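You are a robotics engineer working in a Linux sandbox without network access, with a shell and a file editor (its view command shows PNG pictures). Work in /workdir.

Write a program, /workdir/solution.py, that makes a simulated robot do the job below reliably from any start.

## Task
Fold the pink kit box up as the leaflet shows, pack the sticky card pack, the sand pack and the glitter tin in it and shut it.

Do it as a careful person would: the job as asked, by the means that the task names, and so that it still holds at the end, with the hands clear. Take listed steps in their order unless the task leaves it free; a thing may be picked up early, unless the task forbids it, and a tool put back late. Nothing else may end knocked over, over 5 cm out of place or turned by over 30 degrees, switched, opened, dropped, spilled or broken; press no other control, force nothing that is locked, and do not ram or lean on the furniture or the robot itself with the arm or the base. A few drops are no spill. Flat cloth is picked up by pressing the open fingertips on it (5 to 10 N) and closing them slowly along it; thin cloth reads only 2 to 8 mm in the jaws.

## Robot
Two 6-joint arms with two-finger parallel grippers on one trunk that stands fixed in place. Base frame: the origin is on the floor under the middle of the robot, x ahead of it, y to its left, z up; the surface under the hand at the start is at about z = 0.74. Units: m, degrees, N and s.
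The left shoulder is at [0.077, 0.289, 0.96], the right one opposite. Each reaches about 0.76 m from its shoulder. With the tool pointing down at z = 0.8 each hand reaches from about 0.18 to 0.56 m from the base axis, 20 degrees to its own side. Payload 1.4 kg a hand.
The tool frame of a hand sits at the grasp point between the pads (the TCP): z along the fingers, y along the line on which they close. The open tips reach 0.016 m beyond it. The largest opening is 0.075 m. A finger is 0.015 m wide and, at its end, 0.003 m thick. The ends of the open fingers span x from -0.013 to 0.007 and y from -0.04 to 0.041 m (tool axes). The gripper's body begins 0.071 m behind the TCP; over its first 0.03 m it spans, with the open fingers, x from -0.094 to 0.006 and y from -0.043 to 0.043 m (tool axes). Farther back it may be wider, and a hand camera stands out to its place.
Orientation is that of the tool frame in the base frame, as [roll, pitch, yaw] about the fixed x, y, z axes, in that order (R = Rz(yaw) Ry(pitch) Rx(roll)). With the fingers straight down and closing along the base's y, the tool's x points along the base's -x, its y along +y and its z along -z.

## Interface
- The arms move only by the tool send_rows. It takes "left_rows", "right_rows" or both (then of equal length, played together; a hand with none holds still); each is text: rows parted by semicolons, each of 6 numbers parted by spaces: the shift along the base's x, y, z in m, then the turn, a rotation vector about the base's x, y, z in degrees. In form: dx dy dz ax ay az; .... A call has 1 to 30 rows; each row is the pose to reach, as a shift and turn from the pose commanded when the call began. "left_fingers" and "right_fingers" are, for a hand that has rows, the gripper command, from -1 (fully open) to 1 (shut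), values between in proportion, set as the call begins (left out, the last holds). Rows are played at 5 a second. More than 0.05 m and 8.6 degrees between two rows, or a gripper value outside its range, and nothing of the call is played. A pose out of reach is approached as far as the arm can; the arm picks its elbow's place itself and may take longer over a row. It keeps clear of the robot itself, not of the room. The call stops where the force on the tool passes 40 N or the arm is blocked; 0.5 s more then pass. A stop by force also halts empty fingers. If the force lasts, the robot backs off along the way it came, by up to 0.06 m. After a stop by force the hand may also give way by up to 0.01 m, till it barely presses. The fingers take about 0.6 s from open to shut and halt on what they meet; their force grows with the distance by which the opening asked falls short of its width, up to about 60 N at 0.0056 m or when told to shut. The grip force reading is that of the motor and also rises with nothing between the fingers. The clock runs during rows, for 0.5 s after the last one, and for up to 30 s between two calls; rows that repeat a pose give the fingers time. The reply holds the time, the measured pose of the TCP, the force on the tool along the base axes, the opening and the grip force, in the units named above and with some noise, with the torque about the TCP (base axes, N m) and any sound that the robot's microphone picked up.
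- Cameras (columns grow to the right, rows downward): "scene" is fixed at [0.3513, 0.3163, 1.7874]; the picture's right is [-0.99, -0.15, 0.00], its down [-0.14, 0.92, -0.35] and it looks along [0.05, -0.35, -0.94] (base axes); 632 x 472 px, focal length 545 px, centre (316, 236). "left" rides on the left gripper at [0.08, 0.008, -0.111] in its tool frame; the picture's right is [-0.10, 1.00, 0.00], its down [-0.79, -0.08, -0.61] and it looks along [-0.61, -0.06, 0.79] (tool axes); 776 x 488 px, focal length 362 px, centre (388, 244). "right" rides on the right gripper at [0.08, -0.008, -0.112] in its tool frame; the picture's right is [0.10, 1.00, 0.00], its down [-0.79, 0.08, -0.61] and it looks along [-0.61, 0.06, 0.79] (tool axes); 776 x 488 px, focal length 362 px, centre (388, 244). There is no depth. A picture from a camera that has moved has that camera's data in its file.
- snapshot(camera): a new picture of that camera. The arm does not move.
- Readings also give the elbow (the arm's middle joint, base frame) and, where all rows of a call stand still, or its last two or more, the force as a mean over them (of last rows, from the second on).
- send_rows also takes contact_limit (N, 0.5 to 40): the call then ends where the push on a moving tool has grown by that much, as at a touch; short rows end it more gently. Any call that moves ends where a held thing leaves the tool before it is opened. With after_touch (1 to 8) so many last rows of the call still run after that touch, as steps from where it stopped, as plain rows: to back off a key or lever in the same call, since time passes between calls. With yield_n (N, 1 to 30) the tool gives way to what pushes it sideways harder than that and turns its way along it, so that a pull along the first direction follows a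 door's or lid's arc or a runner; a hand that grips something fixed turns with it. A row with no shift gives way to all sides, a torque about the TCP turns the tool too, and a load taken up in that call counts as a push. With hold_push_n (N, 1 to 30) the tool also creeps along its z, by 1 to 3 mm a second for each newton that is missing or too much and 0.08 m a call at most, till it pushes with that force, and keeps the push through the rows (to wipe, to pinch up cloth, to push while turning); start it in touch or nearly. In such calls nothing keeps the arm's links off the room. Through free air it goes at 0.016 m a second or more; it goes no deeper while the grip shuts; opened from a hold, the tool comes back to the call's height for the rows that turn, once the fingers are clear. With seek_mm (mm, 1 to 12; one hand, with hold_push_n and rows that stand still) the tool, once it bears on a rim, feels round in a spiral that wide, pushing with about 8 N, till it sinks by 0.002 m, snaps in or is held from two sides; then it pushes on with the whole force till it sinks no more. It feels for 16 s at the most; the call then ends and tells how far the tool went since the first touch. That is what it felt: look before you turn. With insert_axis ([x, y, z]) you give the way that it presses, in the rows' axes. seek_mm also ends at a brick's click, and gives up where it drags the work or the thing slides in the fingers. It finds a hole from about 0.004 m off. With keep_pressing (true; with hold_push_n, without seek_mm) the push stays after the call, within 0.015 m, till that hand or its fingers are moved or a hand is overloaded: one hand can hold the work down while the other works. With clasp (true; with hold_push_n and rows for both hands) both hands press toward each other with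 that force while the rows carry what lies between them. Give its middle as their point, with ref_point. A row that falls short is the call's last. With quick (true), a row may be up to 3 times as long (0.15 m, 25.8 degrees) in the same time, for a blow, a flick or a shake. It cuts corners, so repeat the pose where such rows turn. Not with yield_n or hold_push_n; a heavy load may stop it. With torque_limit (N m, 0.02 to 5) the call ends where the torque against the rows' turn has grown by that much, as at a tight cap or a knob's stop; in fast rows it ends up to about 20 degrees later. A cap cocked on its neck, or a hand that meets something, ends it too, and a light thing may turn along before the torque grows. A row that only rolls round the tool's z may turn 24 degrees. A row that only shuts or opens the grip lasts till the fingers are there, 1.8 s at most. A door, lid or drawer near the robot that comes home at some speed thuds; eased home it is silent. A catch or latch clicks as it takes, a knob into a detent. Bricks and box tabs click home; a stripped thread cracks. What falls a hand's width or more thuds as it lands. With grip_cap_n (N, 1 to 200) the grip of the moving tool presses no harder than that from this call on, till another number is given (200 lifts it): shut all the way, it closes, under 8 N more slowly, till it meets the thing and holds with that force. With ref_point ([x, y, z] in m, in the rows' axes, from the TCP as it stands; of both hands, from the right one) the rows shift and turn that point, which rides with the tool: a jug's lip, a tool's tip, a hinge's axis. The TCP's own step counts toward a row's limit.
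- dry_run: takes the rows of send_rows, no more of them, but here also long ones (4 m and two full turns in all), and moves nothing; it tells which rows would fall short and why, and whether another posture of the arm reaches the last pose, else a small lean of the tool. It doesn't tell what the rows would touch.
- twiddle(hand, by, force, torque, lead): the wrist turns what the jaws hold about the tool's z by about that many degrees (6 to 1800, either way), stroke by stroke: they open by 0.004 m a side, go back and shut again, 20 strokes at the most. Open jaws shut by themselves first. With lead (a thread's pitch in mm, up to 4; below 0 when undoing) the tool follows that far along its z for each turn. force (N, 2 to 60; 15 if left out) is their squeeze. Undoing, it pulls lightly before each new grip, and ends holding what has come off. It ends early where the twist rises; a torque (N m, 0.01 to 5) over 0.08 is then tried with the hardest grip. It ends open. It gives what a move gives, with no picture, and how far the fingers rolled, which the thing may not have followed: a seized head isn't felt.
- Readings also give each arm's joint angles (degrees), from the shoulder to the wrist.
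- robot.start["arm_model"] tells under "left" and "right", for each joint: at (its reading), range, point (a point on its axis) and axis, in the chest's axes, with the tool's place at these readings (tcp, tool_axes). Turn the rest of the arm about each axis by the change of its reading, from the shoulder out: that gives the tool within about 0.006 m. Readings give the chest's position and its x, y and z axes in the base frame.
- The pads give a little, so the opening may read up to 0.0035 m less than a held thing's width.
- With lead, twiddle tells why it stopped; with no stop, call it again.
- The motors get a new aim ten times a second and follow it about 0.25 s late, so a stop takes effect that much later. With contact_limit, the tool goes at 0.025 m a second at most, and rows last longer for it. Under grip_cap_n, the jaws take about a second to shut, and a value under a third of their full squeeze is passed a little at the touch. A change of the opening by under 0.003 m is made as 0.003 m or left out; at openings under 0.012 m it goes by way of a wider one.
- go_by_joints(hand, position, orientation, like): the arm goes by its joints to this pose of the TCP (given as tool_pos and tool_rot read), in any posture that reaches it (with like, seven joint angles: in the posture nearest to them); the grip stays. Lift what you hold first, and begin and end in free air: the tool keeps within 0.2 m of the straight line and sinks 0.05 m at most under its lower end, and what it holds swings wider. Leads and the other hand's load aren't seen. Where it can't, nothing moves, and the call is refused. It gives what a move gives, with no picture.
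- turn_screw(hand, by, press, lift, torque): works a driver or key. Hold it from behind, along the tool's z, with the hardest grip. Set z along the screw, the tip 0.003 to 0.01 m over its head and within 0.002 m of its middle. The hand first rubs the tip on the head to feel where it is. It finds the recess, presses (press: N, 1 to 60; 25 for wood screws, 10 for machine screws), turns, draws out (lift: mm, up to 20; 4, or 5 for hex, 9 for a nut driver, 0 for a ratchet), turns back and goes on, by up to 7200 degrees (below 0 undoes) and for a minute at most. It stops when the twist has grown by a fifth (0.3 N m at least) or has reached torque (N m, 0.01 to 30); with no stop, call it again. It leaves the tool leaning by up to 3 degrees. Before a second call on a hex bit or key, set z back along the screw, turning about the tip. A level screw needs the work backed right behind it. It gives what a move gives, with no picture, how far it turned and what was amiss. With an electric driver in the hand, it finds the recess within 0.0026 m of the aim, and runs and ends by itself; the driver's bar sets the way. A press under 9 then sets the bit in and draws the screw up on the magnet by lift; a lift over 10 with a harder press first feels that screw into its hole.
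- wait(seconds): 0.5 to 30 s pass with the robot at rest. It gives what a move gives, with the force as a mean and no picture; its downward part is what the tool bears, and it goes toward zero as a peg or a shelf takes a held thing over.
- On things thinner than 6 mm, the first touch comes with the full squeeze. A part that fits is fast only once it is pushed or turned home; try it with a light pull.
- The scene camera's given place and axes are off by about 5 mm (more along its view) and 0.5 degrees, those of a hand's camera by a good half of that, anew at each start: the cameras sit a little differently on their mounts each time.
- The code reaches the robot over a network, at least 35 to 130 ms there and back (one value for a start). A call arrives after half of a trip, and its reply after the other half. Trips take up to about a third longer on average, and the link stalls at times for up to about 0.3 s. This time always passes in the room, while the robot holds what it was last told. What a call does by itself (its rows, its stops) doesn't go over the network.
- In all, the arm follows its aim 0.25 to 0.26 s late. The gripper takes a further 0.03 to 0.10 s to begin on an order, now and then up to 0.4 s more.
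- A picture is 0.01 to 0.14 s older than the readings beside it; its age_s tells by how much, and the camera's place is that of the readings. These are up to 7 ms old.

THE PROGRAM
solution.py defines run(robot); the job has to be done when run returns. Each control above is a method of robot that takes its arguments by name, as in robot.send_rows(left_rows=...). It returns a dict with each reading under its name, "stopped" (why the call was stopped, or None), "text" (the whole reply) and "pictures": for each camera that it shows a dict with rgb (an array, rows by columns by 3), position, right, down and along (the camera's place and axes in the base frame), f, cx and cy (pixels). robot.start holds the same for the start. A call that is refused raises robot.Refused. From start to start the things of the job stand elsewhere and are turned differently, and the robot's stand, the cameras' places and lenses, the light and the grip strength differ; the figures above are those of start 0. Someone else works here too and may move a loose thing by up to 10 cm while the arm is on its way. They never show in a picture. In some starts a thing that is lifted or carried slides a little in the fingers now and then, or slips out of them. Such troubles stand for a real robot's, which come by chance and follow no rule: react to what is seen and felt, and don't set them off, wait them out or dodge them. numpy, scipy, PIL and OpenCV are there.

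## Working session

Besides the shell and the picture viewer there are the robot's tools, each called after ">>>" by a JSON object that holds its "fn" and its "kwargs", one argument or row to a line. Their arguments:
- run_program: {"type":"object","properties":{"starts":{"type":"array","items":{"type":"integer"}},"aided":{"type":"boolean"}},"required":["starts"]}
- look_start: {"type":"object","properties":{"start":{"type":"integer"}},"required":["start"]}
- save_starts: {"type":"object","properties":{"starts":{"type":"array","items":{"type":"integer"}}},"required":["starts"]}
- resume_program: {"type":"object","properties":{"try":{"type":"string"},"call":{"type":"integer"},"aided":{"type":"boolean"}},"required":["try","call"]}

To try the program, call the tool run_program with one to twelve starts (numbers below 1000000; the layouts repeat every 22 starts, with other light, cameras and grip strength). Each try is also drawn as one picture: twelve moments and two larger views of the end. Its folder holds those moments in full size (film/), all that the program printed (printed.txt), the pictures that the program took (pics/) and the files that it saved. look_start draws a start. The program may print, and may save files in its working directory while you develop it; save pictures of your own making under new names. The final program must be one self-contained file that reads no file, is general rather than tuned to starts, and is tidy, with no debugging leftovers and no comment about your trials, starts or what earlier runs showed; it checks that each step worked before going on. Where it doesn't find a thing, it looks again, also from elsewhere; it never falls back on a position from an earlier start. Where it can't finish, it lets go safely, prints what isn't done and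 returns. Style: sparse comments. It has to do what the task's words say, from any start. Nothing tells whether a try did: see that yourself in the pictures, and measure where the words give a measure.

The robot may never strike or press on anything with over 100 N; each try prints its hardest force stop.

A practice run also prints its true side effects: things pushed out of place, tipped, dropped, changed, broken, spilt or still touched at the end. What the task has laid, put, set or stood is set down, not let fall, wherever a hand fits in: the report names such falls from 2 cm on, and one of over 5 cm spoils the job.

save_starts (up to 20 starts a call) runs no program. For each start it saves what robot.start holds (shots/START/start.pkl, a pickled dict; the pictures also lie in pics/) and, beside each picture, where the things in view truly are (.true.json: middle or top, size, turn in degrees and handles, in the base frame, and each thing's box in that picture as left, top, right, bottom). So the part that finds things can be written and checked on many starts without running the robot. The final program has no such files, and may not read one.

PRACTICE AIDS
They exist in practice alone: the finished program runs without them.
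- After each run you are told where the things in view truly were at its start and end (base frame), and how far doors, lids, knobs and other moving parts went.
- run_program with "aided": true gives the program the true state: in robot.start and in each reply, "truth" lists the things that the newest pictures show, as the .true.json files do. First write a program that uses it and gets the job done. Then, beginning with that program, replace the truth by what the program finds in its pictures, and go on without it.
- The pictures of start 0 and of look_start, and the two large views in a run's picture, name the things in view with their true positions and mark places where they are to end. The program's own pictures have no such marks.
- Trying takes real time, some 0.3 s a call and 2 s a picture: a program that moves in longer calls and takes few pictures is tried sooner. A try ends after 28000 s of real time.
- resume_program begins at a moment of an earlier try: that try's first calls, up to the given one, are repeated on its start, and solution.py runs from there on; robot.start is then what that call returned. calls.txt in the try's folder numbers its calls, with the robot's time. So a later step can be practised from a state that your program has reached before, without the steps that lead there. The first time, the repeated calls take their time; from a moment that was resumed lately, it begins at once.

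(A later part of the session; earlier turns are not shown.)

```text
truly, parts that move: pink kit box right front ear turns from 90 (shut) to 0 (open) degrees: -0 at the start, -0 to -0 on the way, 0 at the end; pink kit box right side turns from 90 (shut) to 0 (open) degrees: -0 at the start, -0 to 46.7 on the way, 38.1 at the end; pink kit box inner wall turns from 90 (shut) to 0 (open) degrees: 0 at the start, 0 to 0 on the way, -0 at the end; pink kit box left front ear turns from 90 (shut) to 0 (open) degrees: -0 at the start, -0 to 0.6 on the way, 0.6 at the end; pink kit box wall top turns from 90 (shut) to 0 (open) degrees: -0 at the start, -0 to -0 on the way, -0 at the end; pink kit box front wall turns from 90 (shut) to 0 (open) degrees: -0 at the start, -0 to 2.8 on the way, 0.9 at the end; pink kit box right back ear turns from 90 (shut) to 0 (open) degrees: 0 at the start, 0 to 0 on the way, 0 at the end; pink kit box left side turns from 90 (shut) to 0 (open) degrees: -0 at the start, -0 to 35.7 on the way, 16.8 at the end

start 37: the program ran to its end; ended at 278 s after 190 calls; force stops 0; side effects: none; picture: runs/087_start37/film.png
truly, at the start (base frame, m): pink kit box middle [0.498, 0.073, 0.741], turned 99.0 degrees; sticky card pack middle [0.549, -0.206, 0.748], turned -167.0 degrees; pink kit box inside top [0.496, 0.072, 0.743], turned 99.0 degrees; sand pack middle [0.506, 0.365, 0.749], turned -17.0 degrees; glitter tin middle [0.461, 0.267, 0.749], turned 92.0 degrees; pink kit box left lid wing middle [0.333, -0.044, 0.741], turned to 0.0 degrees (shut 90.0, open 0.0); pink kit box left back ear middle [0.424, -0.039, 0.741], turned to 0.0 degrees (shut 90.0, open 0.0); pink kit box lid middle [0.322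, 0.045, 0.741], turned to 0.0 degrees (shut 90.0, open 0.0); pink kit box right lid wing middle [0.305, 0.132, 0.741], turned to 0.0 degrees (shut 90.0, open 0.0); pink kit box lid flap middle [0.241, 0.032, 0.741], turned to -0.0 degrees (shut 90.0, open 0.0); pink kit box right back ear middle [0.393, 0.156, 0.741], turned to 0.0 degrees (shut 90.0, open 0.0); pink kit box back wall middle [0.407, 0.058, 0.741], turned to -0.0 degrees (shut 90.0, open 0.0); pink kit box right side middle [0.482, 0.171, 0.741], turned to -0.0 degrees (shut 90.0, open 0.0); pink kit box left side middle [0.514, -0.025, 0.741], turned to -0.0 degrees (shut 90.0, open 0.0); pink kit box right front ear middle [0.576, 0.185, 0.741], turned to -0.0 degrees (shut 90.0, open 0.0); pink kit box left front ear middle [0.607, -0.01, 0.741], turned to -0.0 degrees (shut 90.0, open 0.0)
truly, at the end (base frame, m): pink kit box middle [0.498, 0.073, 0.742], turned 99.0 degrees; sticky card pack middle [0.448, -0.458, 0.748], turned -167.0 degrees; pink kit box inside top [0.496, 0.073, 0.743], turned 99.0 degrees; sand pack middle [0.506, 0.365, 0.749], turned -17.0 degrees; glitter tin middle [0.431, 0.494, 0.749], turned 92.0 degrees; pink kit box right back ear middle [0.394, 0.152, 0.755], turned to -0.0 degrees (shut 90.0, open 0.0); pink kit box right lid wing middle [0.306, 0.133, 0.742], turned to -0.0 degrees (shut 90.0, open 0.0); pink kit box right side middle [0.484, 0.166, 0.756], turned to 38.4 degrees (shut 90.0, open 0.0); pink kit box left lid wing middle [0.333, -0.043, 0.742], turned to 1.5 degrees (shut 90.0, open 0.0); pink kit box lid middle [0.322, 0.046, 0.742], turned to 0.0 degrees (shut 90.0, open 0.0); pink kit box back wall middle [0.407, 0.059, 0.742], turned to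 -0.0 degrees (shut 90.0, open 0.0); pink kit box left back ear middle [0.423, -0.038, 0.748], turned to 0.3 degrees (shut 90.0, open 0.0); pink kit box right front ear middle [0.577, 0.18, 0.755], turned to -0.0 degrees (shut 90.0, open 0.0); pink kit box lid flap middle [0.241, 0.033, 0.742], turned to -0.0 degrees (shut 90.0, open 0.0); pink kit box left side middle [0.513, -0.024, 0.748], turned to 17.3 degrees (shut 90.0, open 0.0); pink kit box front wall middle [0.589, 0.087, 0.742], turned to 1.0 degrees (shut 90.0, open 0.0)
truly, parts that move: pink kit box left lid wing turns from 90 (shut) to 0 (open) degrees: 0 at the start, 0 to 4.3 on the way, 1.5 at the end; pink kit box left back ear turns from 90 (shut) to 0 (open) degrees: 0 at the start, 0 to 0.3 on the way, 0.3 at the end; pink kit box lid turns from 90 (shut) to 0 (open) degrees: 0 at the start, 0 to 2.1 on the way, 0 at the end; pink kit box right lid wing turns from 90 (shut) to 0 (open) degrees: 0 at the start, 0 to 0 on the way, -0 at the end; pink kit box lid flap turns from 90 (shut) to 0 (open) degrees: -0 at the start, -0 to -0 on the way, -0 at the end; pink kit box right back ear turns from 90 (shut) to 0 (open) degrees: 0 at the start, 0 to 0 on the way, -0 at the end; pink kit box back wall turns from 90 (shut) to 0 (open) degrees: -0 at the start, -0.5 to 10.4 on the way, -0 at the end; pink kit box right side turns from 90 (shut) to 0 (open) degrees: -0 at the start, -0 to 48.4 on the way, 38.4 at the end

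start 38: the program ran to its end; ended at 288 s after 191 calls; force stops 0; side effects: none; picture: runs/087_start38/film.png
truly, at the start (base frame, m): pink kit box middle [0.35, 0.002, 0.741], turned -87.0 degrees; sticky card pack middle [0.296, -0.171, 0.748], turned -22.0 degrees; pink kit box inside top [0.352, 0.002, 0.743], turned -87.0 degrees; sand pack middle [0.27, 0.217, 0.749], turned 164.0 degrees; glitter tin middle [0.36, 0.284, 0.749], turned -146.0 degrees; pink kit box front wall middle [0.259, -0.002, 0.741], turned to -0.0 degrees (shut 90.0, open 0.0); pink kit box right front ear middle [0.261, -0.101, 0.741], turned to -0.0 degrees (shut 90.0, open 0.0); pink kit box wall top middle [0.233, -0.003, 0.741], turned to -0.0 degrees (shut 90.0, open 0.0); pink kit box inner wall middle [0.207, -0.004, 0.741], turned to 0.0 degrees (shut 90.0, open 0.0); pink kit box right side middle [0.355, -0.097, 0.741], turned to -0.0 degrees (shut 90.0, open 0.0); pink kit box left side middle [0.346, 0.101, 0.741], turned to -0.0 degrees (shut 90.0, open 0.0); pink kit box left back ear middle [0.437, 0.105, 0.741], turned to 0.0 degrees (shut 90.0, open 0.0); pink kit box left front ear middle [0.252, 0.097, 0.741], turned to -0.0 degrees (shut 90.0, open 0.0); pink kit box back wall middle [0.442, 0.006, 0.741], turned to -0.0 degrees (shut 90.0, open 0.0); pink kit box right back ear middle [0.446, -0.093, 0.741], turned to 0.0 degrees (shut 90.0, open 0.0); pink kit box left lid wing middle [0.527, 0.099, 0.741], turned to 0.0 degrees (shut 90.0, open 0.0)
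truly, at the end (base frame, m): pink kit box middle [0.353, 0.001, 0.742], turned -87.0 degrees; sticky card pack middle [0.339, -0.452, 0.748], turned -22.0 degrees; pink kit box inside top [0.355, 0.001, 0.743], turned -87.0 degrees; sand pack middle [0.299, 0.391, 0.749], turned 164.0 degrees; pink kit box left side middle [0.348, 0.095, 0.756], turned to 38.5 degrees (shut 90.0, open 0.0); pink kit box right side middle [0.358, -0.097, 0.748], turned to 17.0 degrees (shut 90.0, open 0.0); pink kit box right front ear middle [0.264, -0.102, 0.748], turned to 0.5 degrees (shut 90.0, open 0.0); pink kit box left front ear middle [0.254, 0.09, 0.755], turned to -0.0 degrees (shut 90.0, open 0.0); pink kit box left back ear middle [0.439, 0.1, 0.756], turned to 0.0 degrees (shut 90.0, open 0.0); pink kit box right back ear middle [0.449, -0.092, 0.748], turned to 0.1 degrees (shut 90.0, open 0.0); pink kit box left lid wing middle [0.529, 0.099, 0.742], turned to -0.0 degrees (shut 90.0, open 0.0); pink kit box front wall middle [0.261, -0.004, 0.742], turned to 0.9 degrees (shut 90.0, open 0.0); pink kit box right lid wing middle [0.539, -0.078, 0.742], turned to 1.4 degrees (shut 90.0, open 0.0); pink kit box wall top middle [0.236, -0.006, 0.742], turned to -0.0 degrees (shut 90.0, open 0.0); pink kit box inner wall middle [0.21, -0.007, 0.743], turned to -0.0 degrees (shut 90.0, open 0.0); pink kit box back wall middle [0.445, 0.006, 0.742], turned to -0.1 degrees (shut 90.0, open 0.0)
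truly, parts that move: pink kit box front wall turns from 90 (shut) to 0 (open) degrees: -0 at the start, -0 to 2.4 on the way, 0.9 at the end; pink kit box right front ear turns from 90 (shut) to 0 (open) degrees: -0 at the start, -0 to 0.5 on the way, 0.5 at the end; pink kit box wall top turns from 90 (shut) to 0 (open) degrees: -0 at the start, -0 to -0 on the way, -0 at the end; pink kit box inner wall turns from 90 (shut) to 0 (open) degrees: 0 at the start, 0 to 0 on the way, -0 at the end; pink kit box right side turns from 90 (shut) to 0 (open) degrees: -0 at the start, -0 to 35.7 on the way, 17 at the end; pink kit box left side turns from 90 (shut) to 0 (open) degrees: -0 at the start, -0 to 47.1 on the way, 38.5 at the end; pink kit box left back ear turns from 90 (shut) to 0 (open) degrees: 0 at the start, 0 to 0 on the way, 0 at the end; pink kit box left front ear turns from 90 (shut) to 0 (open) degrees: -0 at the start, -0 to -0 on the way, -0 at the end

start 40: the program ran to its end; ended at 293 s after 192 calls; force stops 0; side effects: none; picture: runs/087_start40/film.png
truly, at the start (base frame, m): pink kit box middle [0.361, -0.016, 0.741], turned -93.0 degrees; sticky card pack middle [0.449, -0.207, 0.748], turned -98.0 degrees; pink kit box inside top [0.362, -0.016, 0.743], turned -93.0 degrees; sand pack middle [0.411, 0.198, 0.749], turned 11.0 degrees; glitter tin middle [0.61, 0.144, 0.749], turned 32.0 degrees; pink kit box left side middle [0.366, 0.083, 0.741], turned to -0.0 degrees (shut 90.0, open 0.0); pink kit box left front ear middle [0.272, 0.088, 0.741], turned to -0.0 degrees (shut 90.0, open 0.0); pink kit box right front ear middle [0.261, -0.11, 0.741], turned to -0.0 degrees (shut 90.0, open 0.0);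 pink kit box left back ear middle [0.457, 0.077, 0.741], turned to 0.0 degrees (shut 90.0, open 0.0); pink kit box front wall middle [0.269, -0.011, 0.741], turned to -0.0 degrees (shut 90.0, open 0.0); pink kit box wall top middle [0.243, -0.01, 0.741], turned to -0.0 degrees (shut 90.0, open 0.0); pink kit box inner wall middle [0.218, -0.008, 0.741], turned to 0.0 degrees (shut 90.0, open 0.0); pink kit box right side middle [0.355, -0.115, 0.741], turned to -0.0 degrees (shut 90.0, open 0.0); pink kit box back wall middle [0.452, -0.022, 0.741], turned to -0.0 degrees (shut 90.0, open 0.0); pink kit box left lid wing middle [0.547, 0.062, 0.741], turned to 0.0 degrees (shut 90.0, open 0.0); pink kit box right back ear middle [0.446, -0.12, 0.741], turned to 0.0 degrees (shut 90.0, open 0.0)
truly, at the end (base frame, m): pink kit box middle [0.359, -0.016, 0.742], turned -94.0 degrees; sticky card pack middle [0.457, -0.459, 0.748], turned -98.0 degrees; pink kit box inside top [0.361, -0.016, 0.743], turned -94.0 degrees; sand pack middle [0.414, 0.387, 0.749], turned 11.0 degrees; pink kit box right side middle [0.353, -0.114, 0.748], turned to 16.7 degrees (shut 90.0, open 0.0); pink kit box right front ear middle [0.259, -0.108, 0.748], turned to 0.7 degrees (shut 90.0, open 0.0); pink kit box right back ear middle [0.444, -0.119, 0.748], turned to 0.1 degrees (shut 90.0, open 0.0); pink kit box left side middle [0.365, 0.078, 0.756], turned to 38.4 degrees (shut 90.0, open 0.0); pink kit box left front ear middle [0.271, 0.084, 0.755], turned to -0.0 degrees (shut 90.0, open 0.0); pink kit box left back ear middle [0.456, 0.072, 0.755], turned to 0.0 degrees (shut 90.0, open 0.0); pink kit box right lid wing middle [0.534, -0.116, 0.742], turned to 1.4 degrees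 (shut 90.0, open 0.0); pink kit box front wall middle [0.267, -0.01, 0.742], turned to 0.9 degrees (shut 90.0, open 0.0); pink kit box back wall middle [0.45, -0.021, 0.742], turned to -0.1 degrees (shut 90.0, open 0.0); pink kit box wall top middle [0.241, -0.009, 0.742], turned to -0.0 degrees (shut 90.0, open 0.0); pink kit box inner wall middle [0.216, -0.007, 0.743], turned to -0.0 degrees (shut 90.0, open 0.0); pink kit box left lid wing middle [0.545, 0.062, 0.742], turned to 0.0 degrees (shut 90.0, open 0.0)
truly, parts that move: pink kit box left side turns from 90 (shut) to 0 (open) degrees: -0 at the start, -0 to 47.3 on the way, 38.4 at the end; pink kit box left front ear turns from 90 (shut) to 0 (open) degrees: -0 at the start, -0 to -0 on the way, -0 at the end; pink kit box right front ear turns from 90 (shut) to 0 (open) degrees: -0 at the start, -0 to 0.7 on the way, 0.7 at the end; pink kit box left back ear turns from 90 (shut) to 0 (open) degrees: 0 at the start, 0 to 0 on the way, 0 at the end; pink kit box front wall turns from 90 (shut) to 0 (open) degrees: -0 at the start, -0 to 2.9 on the way, 0.9 at the end; pink kit box wall top turns from 90 (shut) to 0 (open) degrees: -0 at the start, -0 to -0 on the way, -0 at the end; pink kit box inner wall turns from 90 (shut) to 0 (open) degrees: 0 at the start, 0 to 0 on the way, -0 at the end; pink kit box right side turns from 90 (shut) to 0 (open) degrees: -0 at the start, -0 to 35.3 on the way, 16.7 at the end

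start 41: the program ran to its end; ended at 398 s after 264 calls; force stops 0; side effects: none; picture: runs/087_start41/film.png
truly, at the start (base frame, m): pink kit box middle [0.377, -0.002, 0.741], turned -74.0 degrees; sticky card pack middle [0.371, -0.21, 0.748], turned -102.0 degrees; pink kit box inside top [0.378, -0.001, 0.743], turned -74.0 degrees; sand pack middle [0.326, 0.308, 0.749], turned 114.0 degrees; glitter tin middle [0.574, 0.26, 0.749], turned -136.0 degrees; pink kit box left side middle [0.35, 0.093, 0.741], turned to -0.0 degrees (shut 90.0, open 0.0); pink kit box left front ear middle [0.259, 0.067, 0.741], turned to -0.0 degrees (shut 90.0, open 0.0); pink kit box inner wall middle [0.239, -0.041, 0.741], turned to 0.0 degrees (shut 90.0, open 0.0); pink kit box wall top middle [0.264, -0.034, 0.741], turned to -0.0 degrees (shut 90.0, open 0.0); pink kit box front wall middle [0.288, -0.027, 0.741], turned to -0.0 degrees (shut 90.0, open 0.0); pink kit box right front ear middle [0.313, -0.123, 0.741], turned to -0.0 degrees (shut 90.0, open 0.0); pink kit box left back ear middle [0.437, 0.118, 0.741], turned to 0.0 degrees (shut 90.0, open 0.0); pink kit box right side middle [0.404, -0.097, 0.741], turned to -0.0 degrees (shut 90.0, open 0.0); pink kit box back wall middle [0.465, 0.023, 0.741], turned to -0.0 degrees (shut 90.0, open 0.0); pink kit box left lid wing middle [0.526, 0.133, 0.741], turned to 0.0 degrees (shut 90.0, open 0.0); pink kit box right back ear middle [0.491, -0.072, 0.741], turned to 0.0 degrees (shut 90.0, open 0.0)
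truly, at the end (base frame, m): pink kit box middle [0.368, 0.006, 0.742], turned -75.0 degrees; sticky card pack middle [0.339, -0.453, 0.748], turned -101.0 degrees; pink kit box inside top [0.37, 0.007, 0.743], turned -75.0 degrees; sand pack middle [0.304, 0.389, 0.749], turned 114.0 degrees; glitter tin middle [0.413, 0.382, 0.749], turned -135.0 degrees; pink kit box right front ear middle [0.302, -0.109, 0.755], turned to -0.0 degrees (shut 90.0, open 0.0); pink kit box left side middle [0.343, 0.101, 0.748], turned to 16.6 degrees (shut 90.0, open 0.0); pink kit box left back ear middle [0.431, 0.125, 0.748], turned to 0.1 degrees (shut 90.0, open 0.0); pink kit box right side middle [0.393, -0.085, 0.756], turned to 38.4 degrees (shut 90.0, open 0.0); pink kit box left front ear middle [0.252, 0.076, 0.748], turned to 0.6 degrees (shut 90.0, open 0.0); pink kit box left lid wing middle [0.52, 0.14, 0.742], turned to 1.4 degrees (shut 90.0, open 0.0); pink kit box right back ear middle [0.481, -0.06, 0.755], turned to -0.0 degrees (shut 90.0, open 0.0); pink kit box wall top middle [0.255, -0.025, 0.742], turned to -0.0 degrees (shut 90.0, open 0.0); pink kit box inner wall middle [0.23, -0.031, 0.743], turned to -0.0 degrees (shut 90.0, open 0.0); pink kit box front wall middle [0.28, -0.018, 0.742], turned to 0.9 degrees (shut 90.0, open 0.0); pink kit box back wall middle [0.457, 0.03, 0.742], turned to -0.1 degrees (shut 90.0, open 0.0)
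truly, parts that move: pink kit box left side turns from 90 (shut) to 0 (open) degrees: -0 at the start, -0 to 35.2 on the way, 16.6 at the end; pink kit box left front ear turns from 90 (shut) to 0 (open) degrees: -0 at the start, -0 to 0.6 on the way, 0.6 at the end; pink kit box inner wall turns from 90 (shut) to 0 (open) degrees: 0 at the start, 0 to 0 on the way, -0 at the end; pink kit box wall top turns from 90 (shut) to 0 (open) degrees: -0 at the start, -0 to -0 on the way, -0 at the end; pink kit box front wall turns from 90 (shut) to 0 (open) degrees: -0 at the start, -0 to 2.6 on the way, 0.9 at the end; pink kit box right front ear turns from 90 (shut) to 0 (open) degrees: -0 at the start, -0.1 to -0 on the way, -0 at the end; pink kit box left back ear turns from 90 (shut) to 0 (open) degrees: 0 at the start, 0 to 0.1 on the way, 0.1 at the end; pink kit box right side turns from 90 (shut) to 0 (open) degrees: -0 at the start, -0 to 48.6 on the way, 38.4 at the end

start 51: the program ran to its end; ended at 339 s after 230 calls; force stops 0; side effects: none; picture: runs/087_start51/film.png
truly, at the start (base frame, m): pink kit box middle [0.505, -0.118, 0.741], turned -10.0 degrees; sticky card pack middle [0.493, -0.405, 0.748], turned -63.0 degrees; pink kit box inside top [0.505, -0.116, 0.743], turned -10.0 degrees; sand pack middle [0.333, 0.137, 0.749], turned 91.0 degrees; glitter tin middle [0.612, 0.231, 0.749], turned 137.0 degrees; pink kit box left front ear middle [0.391, -0.193, 0.741], turned to -0.0 degrees (shut 90.0, open 0.0); pink kit box left side middle [0.408, -0.1, 0.741], turned to -0.0 degrees (shut 90.0, open 0.0); pink kit box front wall middle [0.489, -0.208, 0.741], turned to -0.0 degrees (shut 90.0, open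 0.0); pink kit box wall top middle [0.484, -0.234, 0.741], turned to -0.0 degrees (shut 90.0, open 0.0); pink kit box left lid wing middle [0.45, 0.076, 0.741], turned to 0.0 degrees (shut 90.0, open 0.0); pink kit box inner wall middle [0.479, -0.259, 0.741], turned to 0.0 degrees (shut 90.0, open 0.0); pink kit box left back ear middle [0.424, -0.01, 0.741], turned to 0.0 degrees (shut 90.0, open 0.0); pink kit box back wall middle [0.522, -0.028, 0.741], turned to -0.0 degrees (shut 90.0, open 0.0); pink kit box lid middle [0.537, 0.057, 0.741], turned to 0.0 degrees (shut 90.0, open 0.0); pink kit box right front ear middle [0.585, -0.228, 0.741], turned to -0.0 degrees (shut 90.0, open 0.0); pink kit box lid flap middle [0.552, 0.138, 0.741], turned to 0.0 degrees (shut 90.0, open 0.0)
truly, at the end (base frame, m): pink kit box middle [0.378, -0.14, 0.742], turned -42.0 degrees; sticky card pack middle [0.444, -0.464, 0.748], turned -63.0 degrees; pink kit box inside top [0.379, -0.139, 0.743], turned -42.0 degrees; sand pack middle [0.407, 0.377, 0.749], turned 92.0 degrees; glitter tin middle [0.442, 0.484, 0.749], turned 137.0 degrees; pink kit box right front ear middle [0.386, -0.273, 0.756], turned to 0.0 degrees (shut 90.0, open 0.0); pink kit box inner wall middle [0.283, -0.247, 0.743], turned to -0.0 degrees (shut 90.0, open 0.0); pink kit box wall top middle [0.3, -0.228, 0.742], turned to -0.0 degrees (shut 90.0, open 0.0); pink kit box front wall middle [0.317, -0.209, 0.742], turned to 0.9 degrees (shut 90.0, open 0.0); pink kit box right side middle [0.449, -0.203, 0.756], turned to 39.2 degrees (shut 90.0, open 0.0); pink kit box left front ear middle [0.242, -0.145, 0.748], turned to 0.0 degrees (shut 90.0, open 0.0); pink kit box left side middle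 [0.305, -0.075, 0.748], turned to 16.3 degrees (shut 90.0, open 0.0); pink kit box right back ear middle [0.509, -0.135, 0.756], turned to 0.0 degrees (shut 90.0, open 0.0); pink kit box back wall middle [0.439, -0.072, 0.742], turned to -0.0 degrees (shut 90.0, open 0.0); pink kit box left lid wing middle [0.432, 0.054, 0.742], turned to 1.4 degrees (shut 90.0, open 0.0); pink kit box left back ear middle [0.366, -0.007, 0.748], turned to 1.3 degrees (shut 90.0, open 0.0)
truly, parts that move: pink kit box left front ear turns from 90 (shut) to 0 (open) degrees: -0 at the start, -0 to -0 on the way, 0 at the end; pink kit box left side turns from 90 (shut) to 0 (open) degrees: -0 at the start, -0 to 34.6 on the way, 16.3 at the end; pink kit box front wall turns from 90 (shut) to 0 (open) degrees: -0 at the start, -0 to 2 on the way, 0.9 at the end; pink kit box wall top turns from 90 (shut) to 0 (open) degrees: -0 at the start, -0 to -0 on the way, -0 at the end; pink kit box left lid wing turns from 90 (shut) to 0 (open) degrees: 0 at the start, 0 to 4 on the way, 1.4 at the end; pink kit box inner wall turns from 90 (shut) to 0 (open) degrees: 0 at the start, 0 to 0 on the way, -0 at the end; pink kit box left back ear turns from 90 (shut) to 0 (open) degrees: 0 at the start, 0 to 1.3 on the way, 1.3 at the end; pink kit box back wall turns from 90 (shut) to 0 (open) degrees: -0 at the start, -0 to 9.7 on the way, -0 at the end

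start 65: the program ran to its end; ended at 308 s after 209 calls; force stops 0; side effects: none; picture: runs/087_start65/film.png
truly, at the start (base frame, m): pink kit box middle [0.31, -0.125, 0.741], turned -78.0 degrees; sticky card pack middle [0.353, -0.371, 0.748], turned -47.0 degrees; pink kit box inside top [0.312, -0.124, 0.743], turned -78.0 degrees; sand pack middle [0.407, 0.087, 0.749], turned 9.0 degrees; glitter tin middle [0.265, 0.144, 0.749], turned 59.0 degrees; pink kit box right side middle [0.33, -0.222, 0.741], turned to -0.0 degrees (shut 90.0, open 0.0); pink kit box right back ear middle [0.419, -0.203, 0.741], turned to 0.0 degrees (shut 90.0, open 0.0); pink kit box right front ear middle [0.238, -0.241, 0.741], turned to -0.0 degrees (shut 90.0, open 0.0); pink kit box back wall middle [0.4, -0.106, 0.741], turned to -0.0 degrees (shut 90.0, open 0.0); pink kit box front wall middle [0.22, -0.143, 0.741], turned to -0.0 degrees (shut 90.0, open 0.0); pink kit box wall top middle [0.195, -0.148, 0.741], turned to -0.0 degrees (shut 90.0, open 0.0); pink kit box right lid wing middle [0.505, -0.176, 0.741], turned to 0.0 degrees (shut 90.0, open 0.0); pink kit box inner wall middle [0.17, -0.154, 0.741], turned to -0.0 degrees (shut 90.0, open 0.0); pink kit box left side middle [0.29, -0.028, 0.741], turned to 0.0 degrees (shut 90.0, open 0.0); pink kit box lid middle [0.485, -0.089, 0.741], turned to -0.0 degrees (shut 90.0, open 0.0); pink kit box left back ear middle [0.38, -0.01, 0.741], turned to 0.0 degrees (shut 90.0, open 0.0)
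truly, at the end (base frame, m): pink kit box middle [0.371, -0.095, 0.742], turned -79.0 degrees; sticky card pack middle [0.345, -0.449, 0.748], turned -47.0 degrees; pink kit box inside top [0.373, -0.095, 0.743], turned -79.0 degrees; sand pack middle [0.418, 0.383, 0.749], turned 9.0 degrees; pink kit box right front ear middle [0.296, -0.205, 0.755], turned to 0.0 degrees (shut 90.0, open 0.0); pink kit box right side middle [0.389, -0.188, 0.755], turned to 38.1 degrees (shut 90.0, open 0.0); pink kit box right back ear middle [0.478, -0.171, 0.755], turned to 0.0 degrees (shut 90.0, open 0.0); pink kit box front wall middle [0.281, -0.112, 0.742], turned to 1.0 degrees (shut 90.0, open 0.0); pink kit box wall top middle [0.256, -0.117, 0.742], turned to -0.0 degrees (shut 90.0, open 0.0); pink kit box inner wall middle [0.231, -0.122, 0.743], turned to -0.0 degrees (shut 90.0, open 0.0); pink kit box back wall middle [0.462, -0.079, 0.742], turned to -0.0 degrees (shut 90.0, open 0.0); pink kit box right lid wing middle [0.566, -0.15, 0.742], turned to 0.0 degrees (shut 90.0, open 0.0); pink kit box left front ear middle [0.261, -0.016, 0.748], turned to 0.1 degrees (shut 90.0, open 0.0); pink kit box left side middle [0.353, 0.001, 0.748], turned to 17.1 degrees (shut 90.0, open 0.0); pink kit box left back ear middle [0.443, 0.018, 0.748], turned to 0.3 degrees (shut 90.0, open 0.0); pink kit box lid middle [0.547, -0.063, 0.742], turned to 0.0 degrees (shut 90.0, open 0.0)
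truly, parts that move: pink kit box right side turns from 90 (shut) to 0 (open) degrees: -0 at the start, -0 to 48.4 on the way, 38.1 at the end; pink kit box right back ear turns from 90 (shut) to 0 (open) degrees: 0 at the start, 0 to 0 on the way, 0 at the end; pink kit box right front ear turns from 90 (shut) to 0 (open) degrees: -0 at the start, -0 to -0 on the way, 0 at the end; pink kit box back wall turns from 90 (shut) to 0 (open) degrees: -0 at the start, -0 to 10.1 on the way, -0 at the end; pink kit box front wall turns from 90 (shut) to 0 (open) degrees: -0 at the start, -0 to 2.1 on the way, 1 at the end; pink kit box wall top turns from 90 (shut) to 0 (open) degrees: -0 at the start, -0 to -0 on the way, -0 at the end; pink kit box right lid wing turns from 90 (shut) to 0 (open) degrees: 0 at the start, 0 to 0 on the way, 0 at the end; pink kit box inner wall turns from 90 (shut) to 0 (open) degrees: -0 at the start, -0 to -0 on the way, -0 at the end

start 50: the program ran to its end; ended at 341 s after 207 calls; force stops 0; side effects: none; picture: runs/087_start50/film.png
truly, at the start (base frame, m): pink kit box middle [0.474, -0.116, 0.741], turned -41.0 degrees; sticky card pack middle [0.48, -0.355, 0.748], turned 121.0 degrees; pink kit box inside top [0.475, -0.115, 0.743], turned -41.0 degrees; sand pack middle [0.592, 0.297, 0.749], turned -63.0 degrees; glitter tin middle [0.394, 0.239, 0.749], turned 86.0 degrees; pink kit box left front ear middle [0.338, -0.123, 0.741], turned to -0.0 degrees (shut 90.0, open 0.0); pink kit box inner wall middle [0.381, -0.224, 0.741], turned to 0.0 degrees (shut 90.0, open 0.0); pink kit box wall top middle [0.397, -0.205, 0.741], turned to -0.0 degrees (shut 90.0, open 0.0); pink kit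 box front wall middle [0.414, -0.185, 0.741], turned to -0.0 degrees (shut 90.0, open 0.0); pink kit box left side middle [0.399, -0.051, 0.741], turned to -0.0 degrees (shut 90.0, open 0.0); pink kit box left back ear middle [0.459, 0.018, 0.741], turned to 0.0 degrees (shut 90.0, open 0.0); pink kit box right front ear middle [0.488, -0.252, 0.741], turned to -0.0 degrees (shut 90.0, open 0.0); pink kit box left lid wing middle [0.525, 0.079, 0.741], turned to 0.0 degrees (shut 90.0, open 0.0); pink kit box right side middle [0.549, -0.181, 0.741], turned to -0.0 degrees (shut 90.0, open 0.0); pink kit box back wall middle [0.534, -0.046, 0.741], turned to -0.0 degrees (shut 90.0, open 0.0); pink kit box lid middle [0.591, 0.019, 0.741], turned to 0.0 degrees (shut 90.0, open 0.0)
truly, at the end (base frame, m): pink kit box middle [0.377, -0.124, 0.742], turned -43.0 degrees; sticky card pack middle [0.452, -0.459, 0.748], turned 122.0 degrees; pink kit box inside top [0.378, -0.123, 0.743], turned -43.0 degrees; sand pack middle [0.41, 0.382, 0.749], turned -62.0 degrees; glitter tin middle [0.301, 0.392, 0.749], turned 84.0 degrees; pink kit box right front ear middle [0.381, -0.257, 0.756], turned to 0.0 degrees (shut 90.0, open 0.0); pink kit box inner wall middle [0.279, -0.228, 0.743], turned to -0.0 degrees (shut 90.0, open 0.0); pink kit box wall top middle [0.296, -0.21, 0.742], turned to -0.0 degrees (shut 90.0, open 0.0); pink kit box front wall middle [0.314, -0.191, 0.742], turned to 1.0 degrees (shut 90.0, open 0.0); pink kit box right side middle [0.446, -0.188, 0.756], turned to 38.7 degrees (shut 90.0, open 0.0); pink kit box left front ear middle [0.241, -0.125, 0.748], turned to 0.0 degrees (shut 90.0, open 0.0); pink kit box right back ear middle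 [0.508, -0.122, 0.756], turned to 0.0 degrees (shut 90.0, open 0.0); pink kit box left side middle [0.305, -0.057, 0.748], turned to 16.4 degrees (shut 90.0, open 0.0); pink kit box left lid wing middle [0.436, 0.069, 0.742], turned to 1.4 degrees (shut 90.0, open 0.0); pink kit box back wall middle [0.44, -0.057, 0.742], turned to -0.1 degrees (shut 90.0, open 0.0); pink kit box left back ear middle [0.368, 0.01, 0.748], turned to 0.2 degrees (shut 90.0, open 0.0)
truly, parts that move: pink kit box left front ear turns from 90 (shut) to 0 (open) degrees: -0 at the start, -0 to -0 on the way, 0 at the end; pink kit box inner wall turns from 90 (shut) to 0 (open) degrees: 0 at the start, 0 to 0 on the way, -0 at the end; pink kit box wall top turns from 90 (shut) to 0 (open) degrees: -0 at the start, -0 to -0 on the way, -0 at the end; pink kit box front wall turns from 90 (shut) to 0 (open) degrees: -0 at the start, -0 to 1.6 on the way, 1 at the end; pink kit box left side turns from 90 (shut) to 0 (open) degrees: -0 at the start, -0 to 35.1 on the way, 16.4 at the end; pink kit box left back ear turns from 90 (shut) to 0 (open) degrees: 0 at the start, 0 to 0.2 on the way, 0.2 at the end; pink kit box right front ear turns from 90 (shut) to 0 (open) degrees: -0 at the start, -0 to -0 on the way, 0 at the end; pink kit box left lid wing turns from 90 (shut) to 0 (open) degrees: 0 at the start, 0 to 4.3 on the way, 1.4 at the end

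start 44: the program ran to its end; ended at 335 s after 222 calls; force stops 0; side effects: none; picture: runs/087_start44/film.png
truly, at the start (base frame, m): pink kit box middle [0.51, -0.084, 0.741], turned -17.0 degrees; sticky card pack middle [0.283, -0.243, 0.748], turned 75.0 degrees; pink kit box inside top [0.51, -0.083, 0.743], turned -17.0 degrees; sand pack middle [0.356, 0.245, 0.749], turned -153.0 degrees; glitter tin middle [0.323, 0.147, 0.749], turned -90.0 degrees; pink kit box left front ear middle [0.387, -0.145, 0.741], turned to -0.0 degrees (shut 90.0, open 0.0); pink kit box inner wall middle [0.467, -0.221, 0.741], turned to 0.0 degrees (shut 90.0, open 0.0); pink kit box wall top middle [0.475, -0.197, 0.741], turned to -0.0 degrees (shut 90.0, open 0.0); pink kit box front wall middle [0.482, -0.172, 0.741], turned to -0.0 degrees (shut 90.0, open 0.0); pink kit box left side middle [0.415, -0.055, 0.741], turned to -0.0 degrees (shut 90.0, open 0.0); pink kit box left lid wing middle [0.479, 0.115, 0.741], turned to 0.0 degrees (shut 90.0, open 0.0); pink kit box left back ear middle [0.443, 0.032, 0.741], turned to 0.0 degrees (shut 90.0, open 0.0); pink kit box right front ear middle [0.576, -0.204, 0.741], turned to -0.0 degrees (shut 90.0, open 0.0); pink kit box lid middle [0.563, 0.086, 0.741], turned to 0.0 degrees (shut 90.0, open 0.0); pink kit box lid flap middle [0.587, 0.164, 0.741], turned to 0.0 degrees (shut 90.0, open 0.0); pink kit box back wall middle [0.537, 0.003, 0.741], turned to -0.0 degrees (shut 90.0, open 0.0)
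truly, at the end (base frame, m): pink kit box middle [0.434, -0.074, 0.742], turned -47.0 degrees; sticky card pack middle [0.346, -0.45, 0.748], turned 75.0 degrees; pink kit box inside top [0.436, -0.073, 0.743], turned -47.0 degrees; sand pack middle [0.412, 0.384, 0.749], turned -153.0 degrees; pink kit box right front ear middle [0.43, -0.207, 0.756], turned to 0.0 degrees (shut 90.0, open 0.0); pink kit box inner wall middle [0.33, -0.172, 0.743], turned to -0.0 degrees (shut 90.0, open 0.0); pink kit box wall top middle [0.349, -0.154, 0.742], turned to -0.0 degrees (shut 90.0, open 0.0); pink kit box front wall middle [0.367, -0.137, 0.742], turned to 0.9 degrees (shut 90.0, open 0.0); pink kit box right side middle [0.499, -0.142, 0.756], turned to 39.2 degrees (shut 90.0, open 0.0); pink kit box left front ear middle [0.299, -0.067, 0.748], turned to 0.2 degrees (shut 90.0, open 0.0); pink kit box left lid wing middle [0.506, 0.115, 0.742], turned to 1.4 degrees (shut 90.0, open 0.0); pink kit box left back ear middle [0.434, 0.06, 0.748], turned to 1.0 degrees (shut 90.0, open 0.0); pink kit box left side middle [0.367, -0.002, 0.748], turned to 16.4 degrees (shut 90.0, open 0.0); pink kit box right back ear middle [0.565, -0.08, 0.756], turned to 0.0 degrees (shut 90.0, open 0.0); pink kit box back wall middle [0.501, -0.011, 0.742], turned to -0.0 degrees (shut 90.0, open 0.0); pink kit box lid middle [0.564, 0.048, 0.742], turned to 0.0 degrees (shut 90.0, open 0.0)
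truly, parts that move: pink kit box left front ear turns from 90 (shut) to 0 (open) degrees: -0 at the start, -0 to 0.2 on the way, 0.2 at the end; pink kit box inner wall turns from 90 (shut) to 0 (open) degrees: 0 at the start, 0 to 0 on the way, -0 at the end; pink kit box wall top turns from 90 (shut) to 0 (open) degrees: -0 at the start, -0 to -0 on the way, -0 at the end; pink kit box front wall turns from 90 (shut) to 0 (open) degrees: -0 at the start, -0 to 2.2 on the way, 0.9 at the end; pink kit box left side turns from 90 (shut) to 0 (open) degrees: -0 at the start, -0 to 34.5 on the way, 16.4 at the end; pink kit box left lid wing turns from 90 (shut) to 0 (open) degrees: 0 at the start, 0 to 4 on the way, 1.4 at the end; pink kit box left back ear turns from 90 (shut) to 0 (open) degrees: 0 at the start, 0 to 1 on the way, 1 at the end; pink kit box right front ear turns from 90 (shut) to 0 (open) degrees: -0 at the start, -0 to -0 on the way, 0 at the end

start 39: the program ran to its end; ended at 331 s after 214 calls; force stops 0; side effects: none; picture: runs/087_start39/film.png
truly, at the start (base frame, m): pink kit box middle [0.483, -0.165, 0.741], turned -11.0 degrees; sticky card pack middle [0.376, -0.447, 0.748], turned -148.0 degrees; pink kit box inside top [0.483, -0.163, 0.743], turned -11.0 degrees; sand pack middle [0.451, 0.235, 0.749], turned -87.0 degrees; glitter tin middle [0.524, 0.25, 0.749], turned -32.0 degrees; pink kit box left front ear middle [0.367, -0.238, 0.741], turned to -0.0 degrees (shut 90.0, open 0.0); pink kit box left lid wing middle [0.432, 0.03, 0.741], turned to 0.0 degrees (shut 90.0, open 0.0); pink kit box left side middle [0.386, -0.145, 0.741], turned to -0.0 degrees (shut 90.0, open 0.0);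 pink kit box left back ear middle [0.404, -0.056, 0.741], turned to 0.0 degrees (shut 90.0, open 0.0); pink kit box front wall middle [0.465, -0.255, 0.741], turned to -0.0 degrees (shut 90.0, open 0.0); pink kit box wall top middle [0.46, -0.28, 0.741], turned to -0.0 degrees (shut 90.0, open 0.0); pink kit box inner wall middle [0.455, -0.305, 0.741], turned to 0.0 degrees (shut 90.0, open 0.0); pink kit box lid middle [0.518, 0.01, 0.741], turned to 0.0 degrees (shut 90.0, open 0.0); pink kit box lid flap middle [0.534, 0.09, 0.741], turned to 0.0 degrees (shut 90.0, open 0.0); pink kit box back wall middle [0.501, -0.075, 0.741], turned to -0.0 degrees (shut 90.0, open 0.0); pink kit box right front ear middle [0.562, -0.277, 0.741], turned to -0.0 degrees (shut 90.0, open 0.0)
truly, at the end (base frame, m): pink kit box middle [0.412, -0.144, 0.742], turned -39.0 degrees; sticky card pack middle [0.376, -0.447, 0.748], turned -148.0 degrees; pink kit box inside top [0.413, -0.143, 0.743], turned -39.0 degrees; sand pack middle [0.419, 0.378, 0.749], turned -90.0 degrees; glitter tin middle [0.45, 0.49, 0.749], turned -32.0 degrees; pink kit box right front ear middle [0.425, -0.276, 0.756], turned to 0.0 degrees (shut 90.0, open 0.0); pink kit box inner wall middle [0.321, -0.254, 0.743], turned to -0.0 degrees (shut 90.0, open 0.0); pink kit box wall top middle [0.337, -0.235, 0.742], turned to -0.0 degrees (shut 90.0, open 0.0); pink kit box front wall middle [0.354, -0.215, 0.742], turned to 1.0 degrees (shut 90.0, open 0.0); pink kit box left front ear middle [0.277, -0.154, 0.748], turned to 0.2 degrees (shut 90.0, open 0.0); pink kit box right side middle [0.485, -0.204, 0.756], turned to 39.2 degrees (shut 90.0, open 0.0); pink kit box left side middle [0.336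, -0.081, 0.748], turned to 16.2 degrees (shut 90.0, open 0.0); pink kit box right back ear middle [0.543, -0.133, 0.756], turned to 0.0 degrees (shut 90.0, open 0.0); pink kit box back wall middle [0.471, -0.073, 0.742], turned to -0.0 degrees (shut 90.0, open 0.0); pink kit box left lid wing middle [0.459, 0.052, 0.742], turned to 1.4 degrees (shut 90.0, open 0.0); pink kit box left back ear middle [0.395, -0.011, 0.748], turned to 0.9 degrees (shut 90.0, open 0.0)
truly, parts that move: pink kit box left front ear turns from 90 (shut) to 0 (open) degrees: -0 at the start, -0 to 0.2 on the way, 0.2 at the end; pink kit box left lid wing turns from 90 (shut) to 0 (open) degrees: 0 at the start, 0 to 4.2 on the way, 1.4 at the end; pink kit box left side turns from 90 (shut) to 0 (open) degrees: -0 at the start, -0 to 34.9 on the way, 16.2 at the end; pink kit box left back ear turns from 90 (shut) to 0 (open) degrees: 0 at the start, 0 to 0.9 on the way, 0.9 at the end; pink kit box front wall turns from 90 (shut) to 0 (open) degrees: -0 at the start, -0 to 1.9 on the way, 1 at the end; pink kit box wall top turns from 90 (shut) to 0 (open) degrees: -0 at the start, -0 to -0 on the way, -0 at the end; pink kit box inner wall turns from 90 (shut) to 0 (open) degrees: 0 at the start, 0 to 0 on the way, -0 at the end; pink kit box lid turns from 90 (shut) to 0 (open) degrees: 0 at the start, 0 to 2 on the way, 0 at the end
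```

```bash
cd /workdir && tail -n 9 runs/087_start31/out.txt | cut -c1-200; sed -n '/=== /,$p' runs/087_start30/out.txt | cut -c1-230 | head -50; python3 sm.py 087_start41
```

```text
             'carry': lambda: [grip.pose(box).lifted(10)],
             'release': lambda: [grip.pose(box).back(55)],
             'fold': lambda: [grip.pose(box, 153), grip.pose(box, 120)]}[act]()
  File "/workdir/kit.py", line 1406, in <lambda>
    poses = {'take': lambda: grip.approach(box) + [grip.pose(box)] + grip.scoop(box) * (angle <= 30),
                                                                     ~~~~~~~~~~~~~~~~^~~~~~~~~~~~~~~
TypeError: can't multiply sequence by non-int of type 'numpy.bool'

END t=298 real=282 calls=193 iw=-0 wt=-0 fw=1 rfe=1 lfe=-0 rs=17 ls=39 bw=-0 rbe=0 lbe=0 l=0 llw=0 rlw=2 lf=0
=== #60 clear_table  t=97 real=78 [432 8 -87]
#63 spot sp None [588 254 213 740] err [0 -1] 0 
#67 spot sp left [587 256 213 740] err [-1 1] 0 
#72 spot sp left [588 254 213 740] err [0 -1] 0 
#79 transfer:2058>park L e[0 -3 0] F[-1 3 -10] g39.5 sp=[408 381 782 -147 1]
#82 transfer:2063>park L e[-1 -4 -2] F[0 1 2] g39.5 sp=[407 382 759 -147 0]
#83 settle:380>transfer L e[0 2 1] F[0 1 -3] g39.5 sp=[413 381 761 -147 1]
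#84 settle:380>transfer L e[2 -2 -2] F[0 0 5] g39.5 sp=[409 381 759 -147 0]
#85 transfer:2065>park L e[1 -3 -2] F[0 0 3] g39.5 sp=[409 380 750 -147 0]
#87 transfer:2067>park L e[-1 8 2] F[2 -4 7] g47.5
#91 look slr 0.92 moved[0 1] 0.0 err[0 1] -0  
=== #92 clear_table  t=137 real=115 [433 8 -87]
#95 spot scp None [590 -171 137 740] err [1 0] 2 
#99 spot scp right [590 -172 136 740] err [1 -1] 1 
#104 spot scp right [590 -171 135 740] err [1 0] 0 
#109 transfer:2058>park R e[-1 -1 -2] F[0 0 -1] g51.2 scp=[448 -459 777 -44 1]
#112 transfer:2063>park R e[-1 -4 -3] F[0 0 4] g51.2 scp=[446 -459 755 -44 1]
#113 settle:380>transfer R e[1 1 0] F[-1 0 1] g51.2 scp=[450 -460 756 -44 0]
#115 transfer:2065>park R e[0 -2 -1] F[-1 -1 5] g51.2 scp=[448 -460 748 -44 0]
#121 look slr 0.92 moved[0 0] -0.1 err[0 1] -0  
=== #122 clear_table  t=180 real=153 [433 8 -87]
#125 spot gt None [354 315 0 740] err [1 -2] -36 
#129 spot gt left [354 318 0 740] err [1 1] -36 
#134 spot gt left [356 318 0 740] err [3 1] -36 
#141 transfer:2058>park L e[-1 -1 0] F[1 0 -1] g36.1 gt=[296 389 780 -143 0]
#142 settle:380>transfer L e[-1 2 0] F[2 0 5] g36.1 gt=[299 389 780 -144 0]
#144 transfer:2063>park L e[1 -3 0] F[-1 1 0] g36.1 gt=[295 388 759 -144 0]
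#145 settle:380>transfer L e[-1 2 -1] F[0 0 -2] g36.1 gt=[300 389 758 -144 0]
#147 transfer:2065>park L e[1 -2 0] F[-1 1 -4] g36.1 gt=[297 388 751 -144 0]
#148 grip:383>transfer L e[0 -2 -1] F[1 0 5] g44.1 gt=[295 388 748 -143 20]
#149 transfer:2067>park L e[1 3 0] F[0 -1 4] g44.1 gt=[244 388 60 -36 159] HEARD thud
#150 go:1245>rest L e[-1 6 -2] F[-2 -3 10] g44.1 gt=[199 389 9 -34 180]
#153 look slr 0.92 moved[-1 1] 0.0 err[-1 1] -0  
=== #154 fold_sides  t=226 real=199 [434 9 -87]
#156 look l 0.95 moved[2 -3] -0.3 err[1 -1] -1  
#164 look rl 0.92 moved[-1 0] 0.6 err[0 -1] -0  
#171 lever:1640>fold_sides L e[1 -4 1] F[3 1 -17] g0.0 R e[1 -4 -2] F[-8 2 10] g75.0 BOX=[432 14 773 -87 24] fw=2 rs=5 ls=24 bw=7 llw=2
#173 lever:1643>fold_sides L e[1 -3 1] F[0 0 -20] g0.0 R e[0 0 -2] F[0 0 -2] g75.0 BOX=[433 8 747 -87 4] rs=1 ls=4 bw=0
#177 lever:1650>fold_sides R e[2 1 -2] F[-1 0 5] g75.0 BOX=[432 19 781 -88 31] rs=4 ls=31 bw=9
#178 lever:1652>fold_sides R e[-4 1 3] F[3 -1 5] g2.1 BOX=[432 23 787 -87 37] rs=8 ls=36 llw=4
#181 lever:1656>fold_sides L e[1 5 -3] F[-2 -2 -4] g0.0 BOX=[432 24 793 -87 33] rs=10 ls=20 bw=3
#182 go:1245>rest L e[-1 0 2] F[-2 1 -6] g0.0 l=2
#183 lever:1660>fold_sides R e[2 -1 -1] F[0 1 2] g2.1 BOX=[431 4 744 -87 2] rs=47 ls=17 bw=0 l=0
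#185 grip:383>release R e[0 -1 -1] F[0 0 1] g30.0 rs=38
#187 go:1245>rest R e[1 0 0] F[-1 0 -2] g30.0 llw=1
#190 look slr 0.96 moved[1 -1] -0.1 err[-1 0] -0  
=== #191 fold_sides  t=285 real=275 [430 6 -87]
Traceback (most recent call last):
  File "/workdir/dev.py", line 97, in main
    log('LEFT',then(j) if then else j.work())
## 087_start41
#58 clr  | #90 clr 
    !!! FAILED the sticky card pack has been moved clear_table:2101>park:2081>transfer:2047
    | #106 clr  | #133 clr  | #165 sides 
    !!! FAILED the fingertip slid off the blank's edge fold_sides:1671>lever:1645
    | #196 sides 
    !!! FAILED the fingertip slid off the blank's edge fold_sides:1671>lever:1645
    | #227 sides rs=38 ls=35>17 | #264 sides  | Traceback (most recent call last): | TypeError: can't multiply sequence by non-int of type 'numpy.bool' | END t=398 real=383 calls=264 iw=-0 wt=-0 fw=1 rfe=-0 rs=38 lfe=1 ls=17 bw=-0 rbe=-0 lbe=0 l=0 llw=1 lf=0 rlw=-0
```

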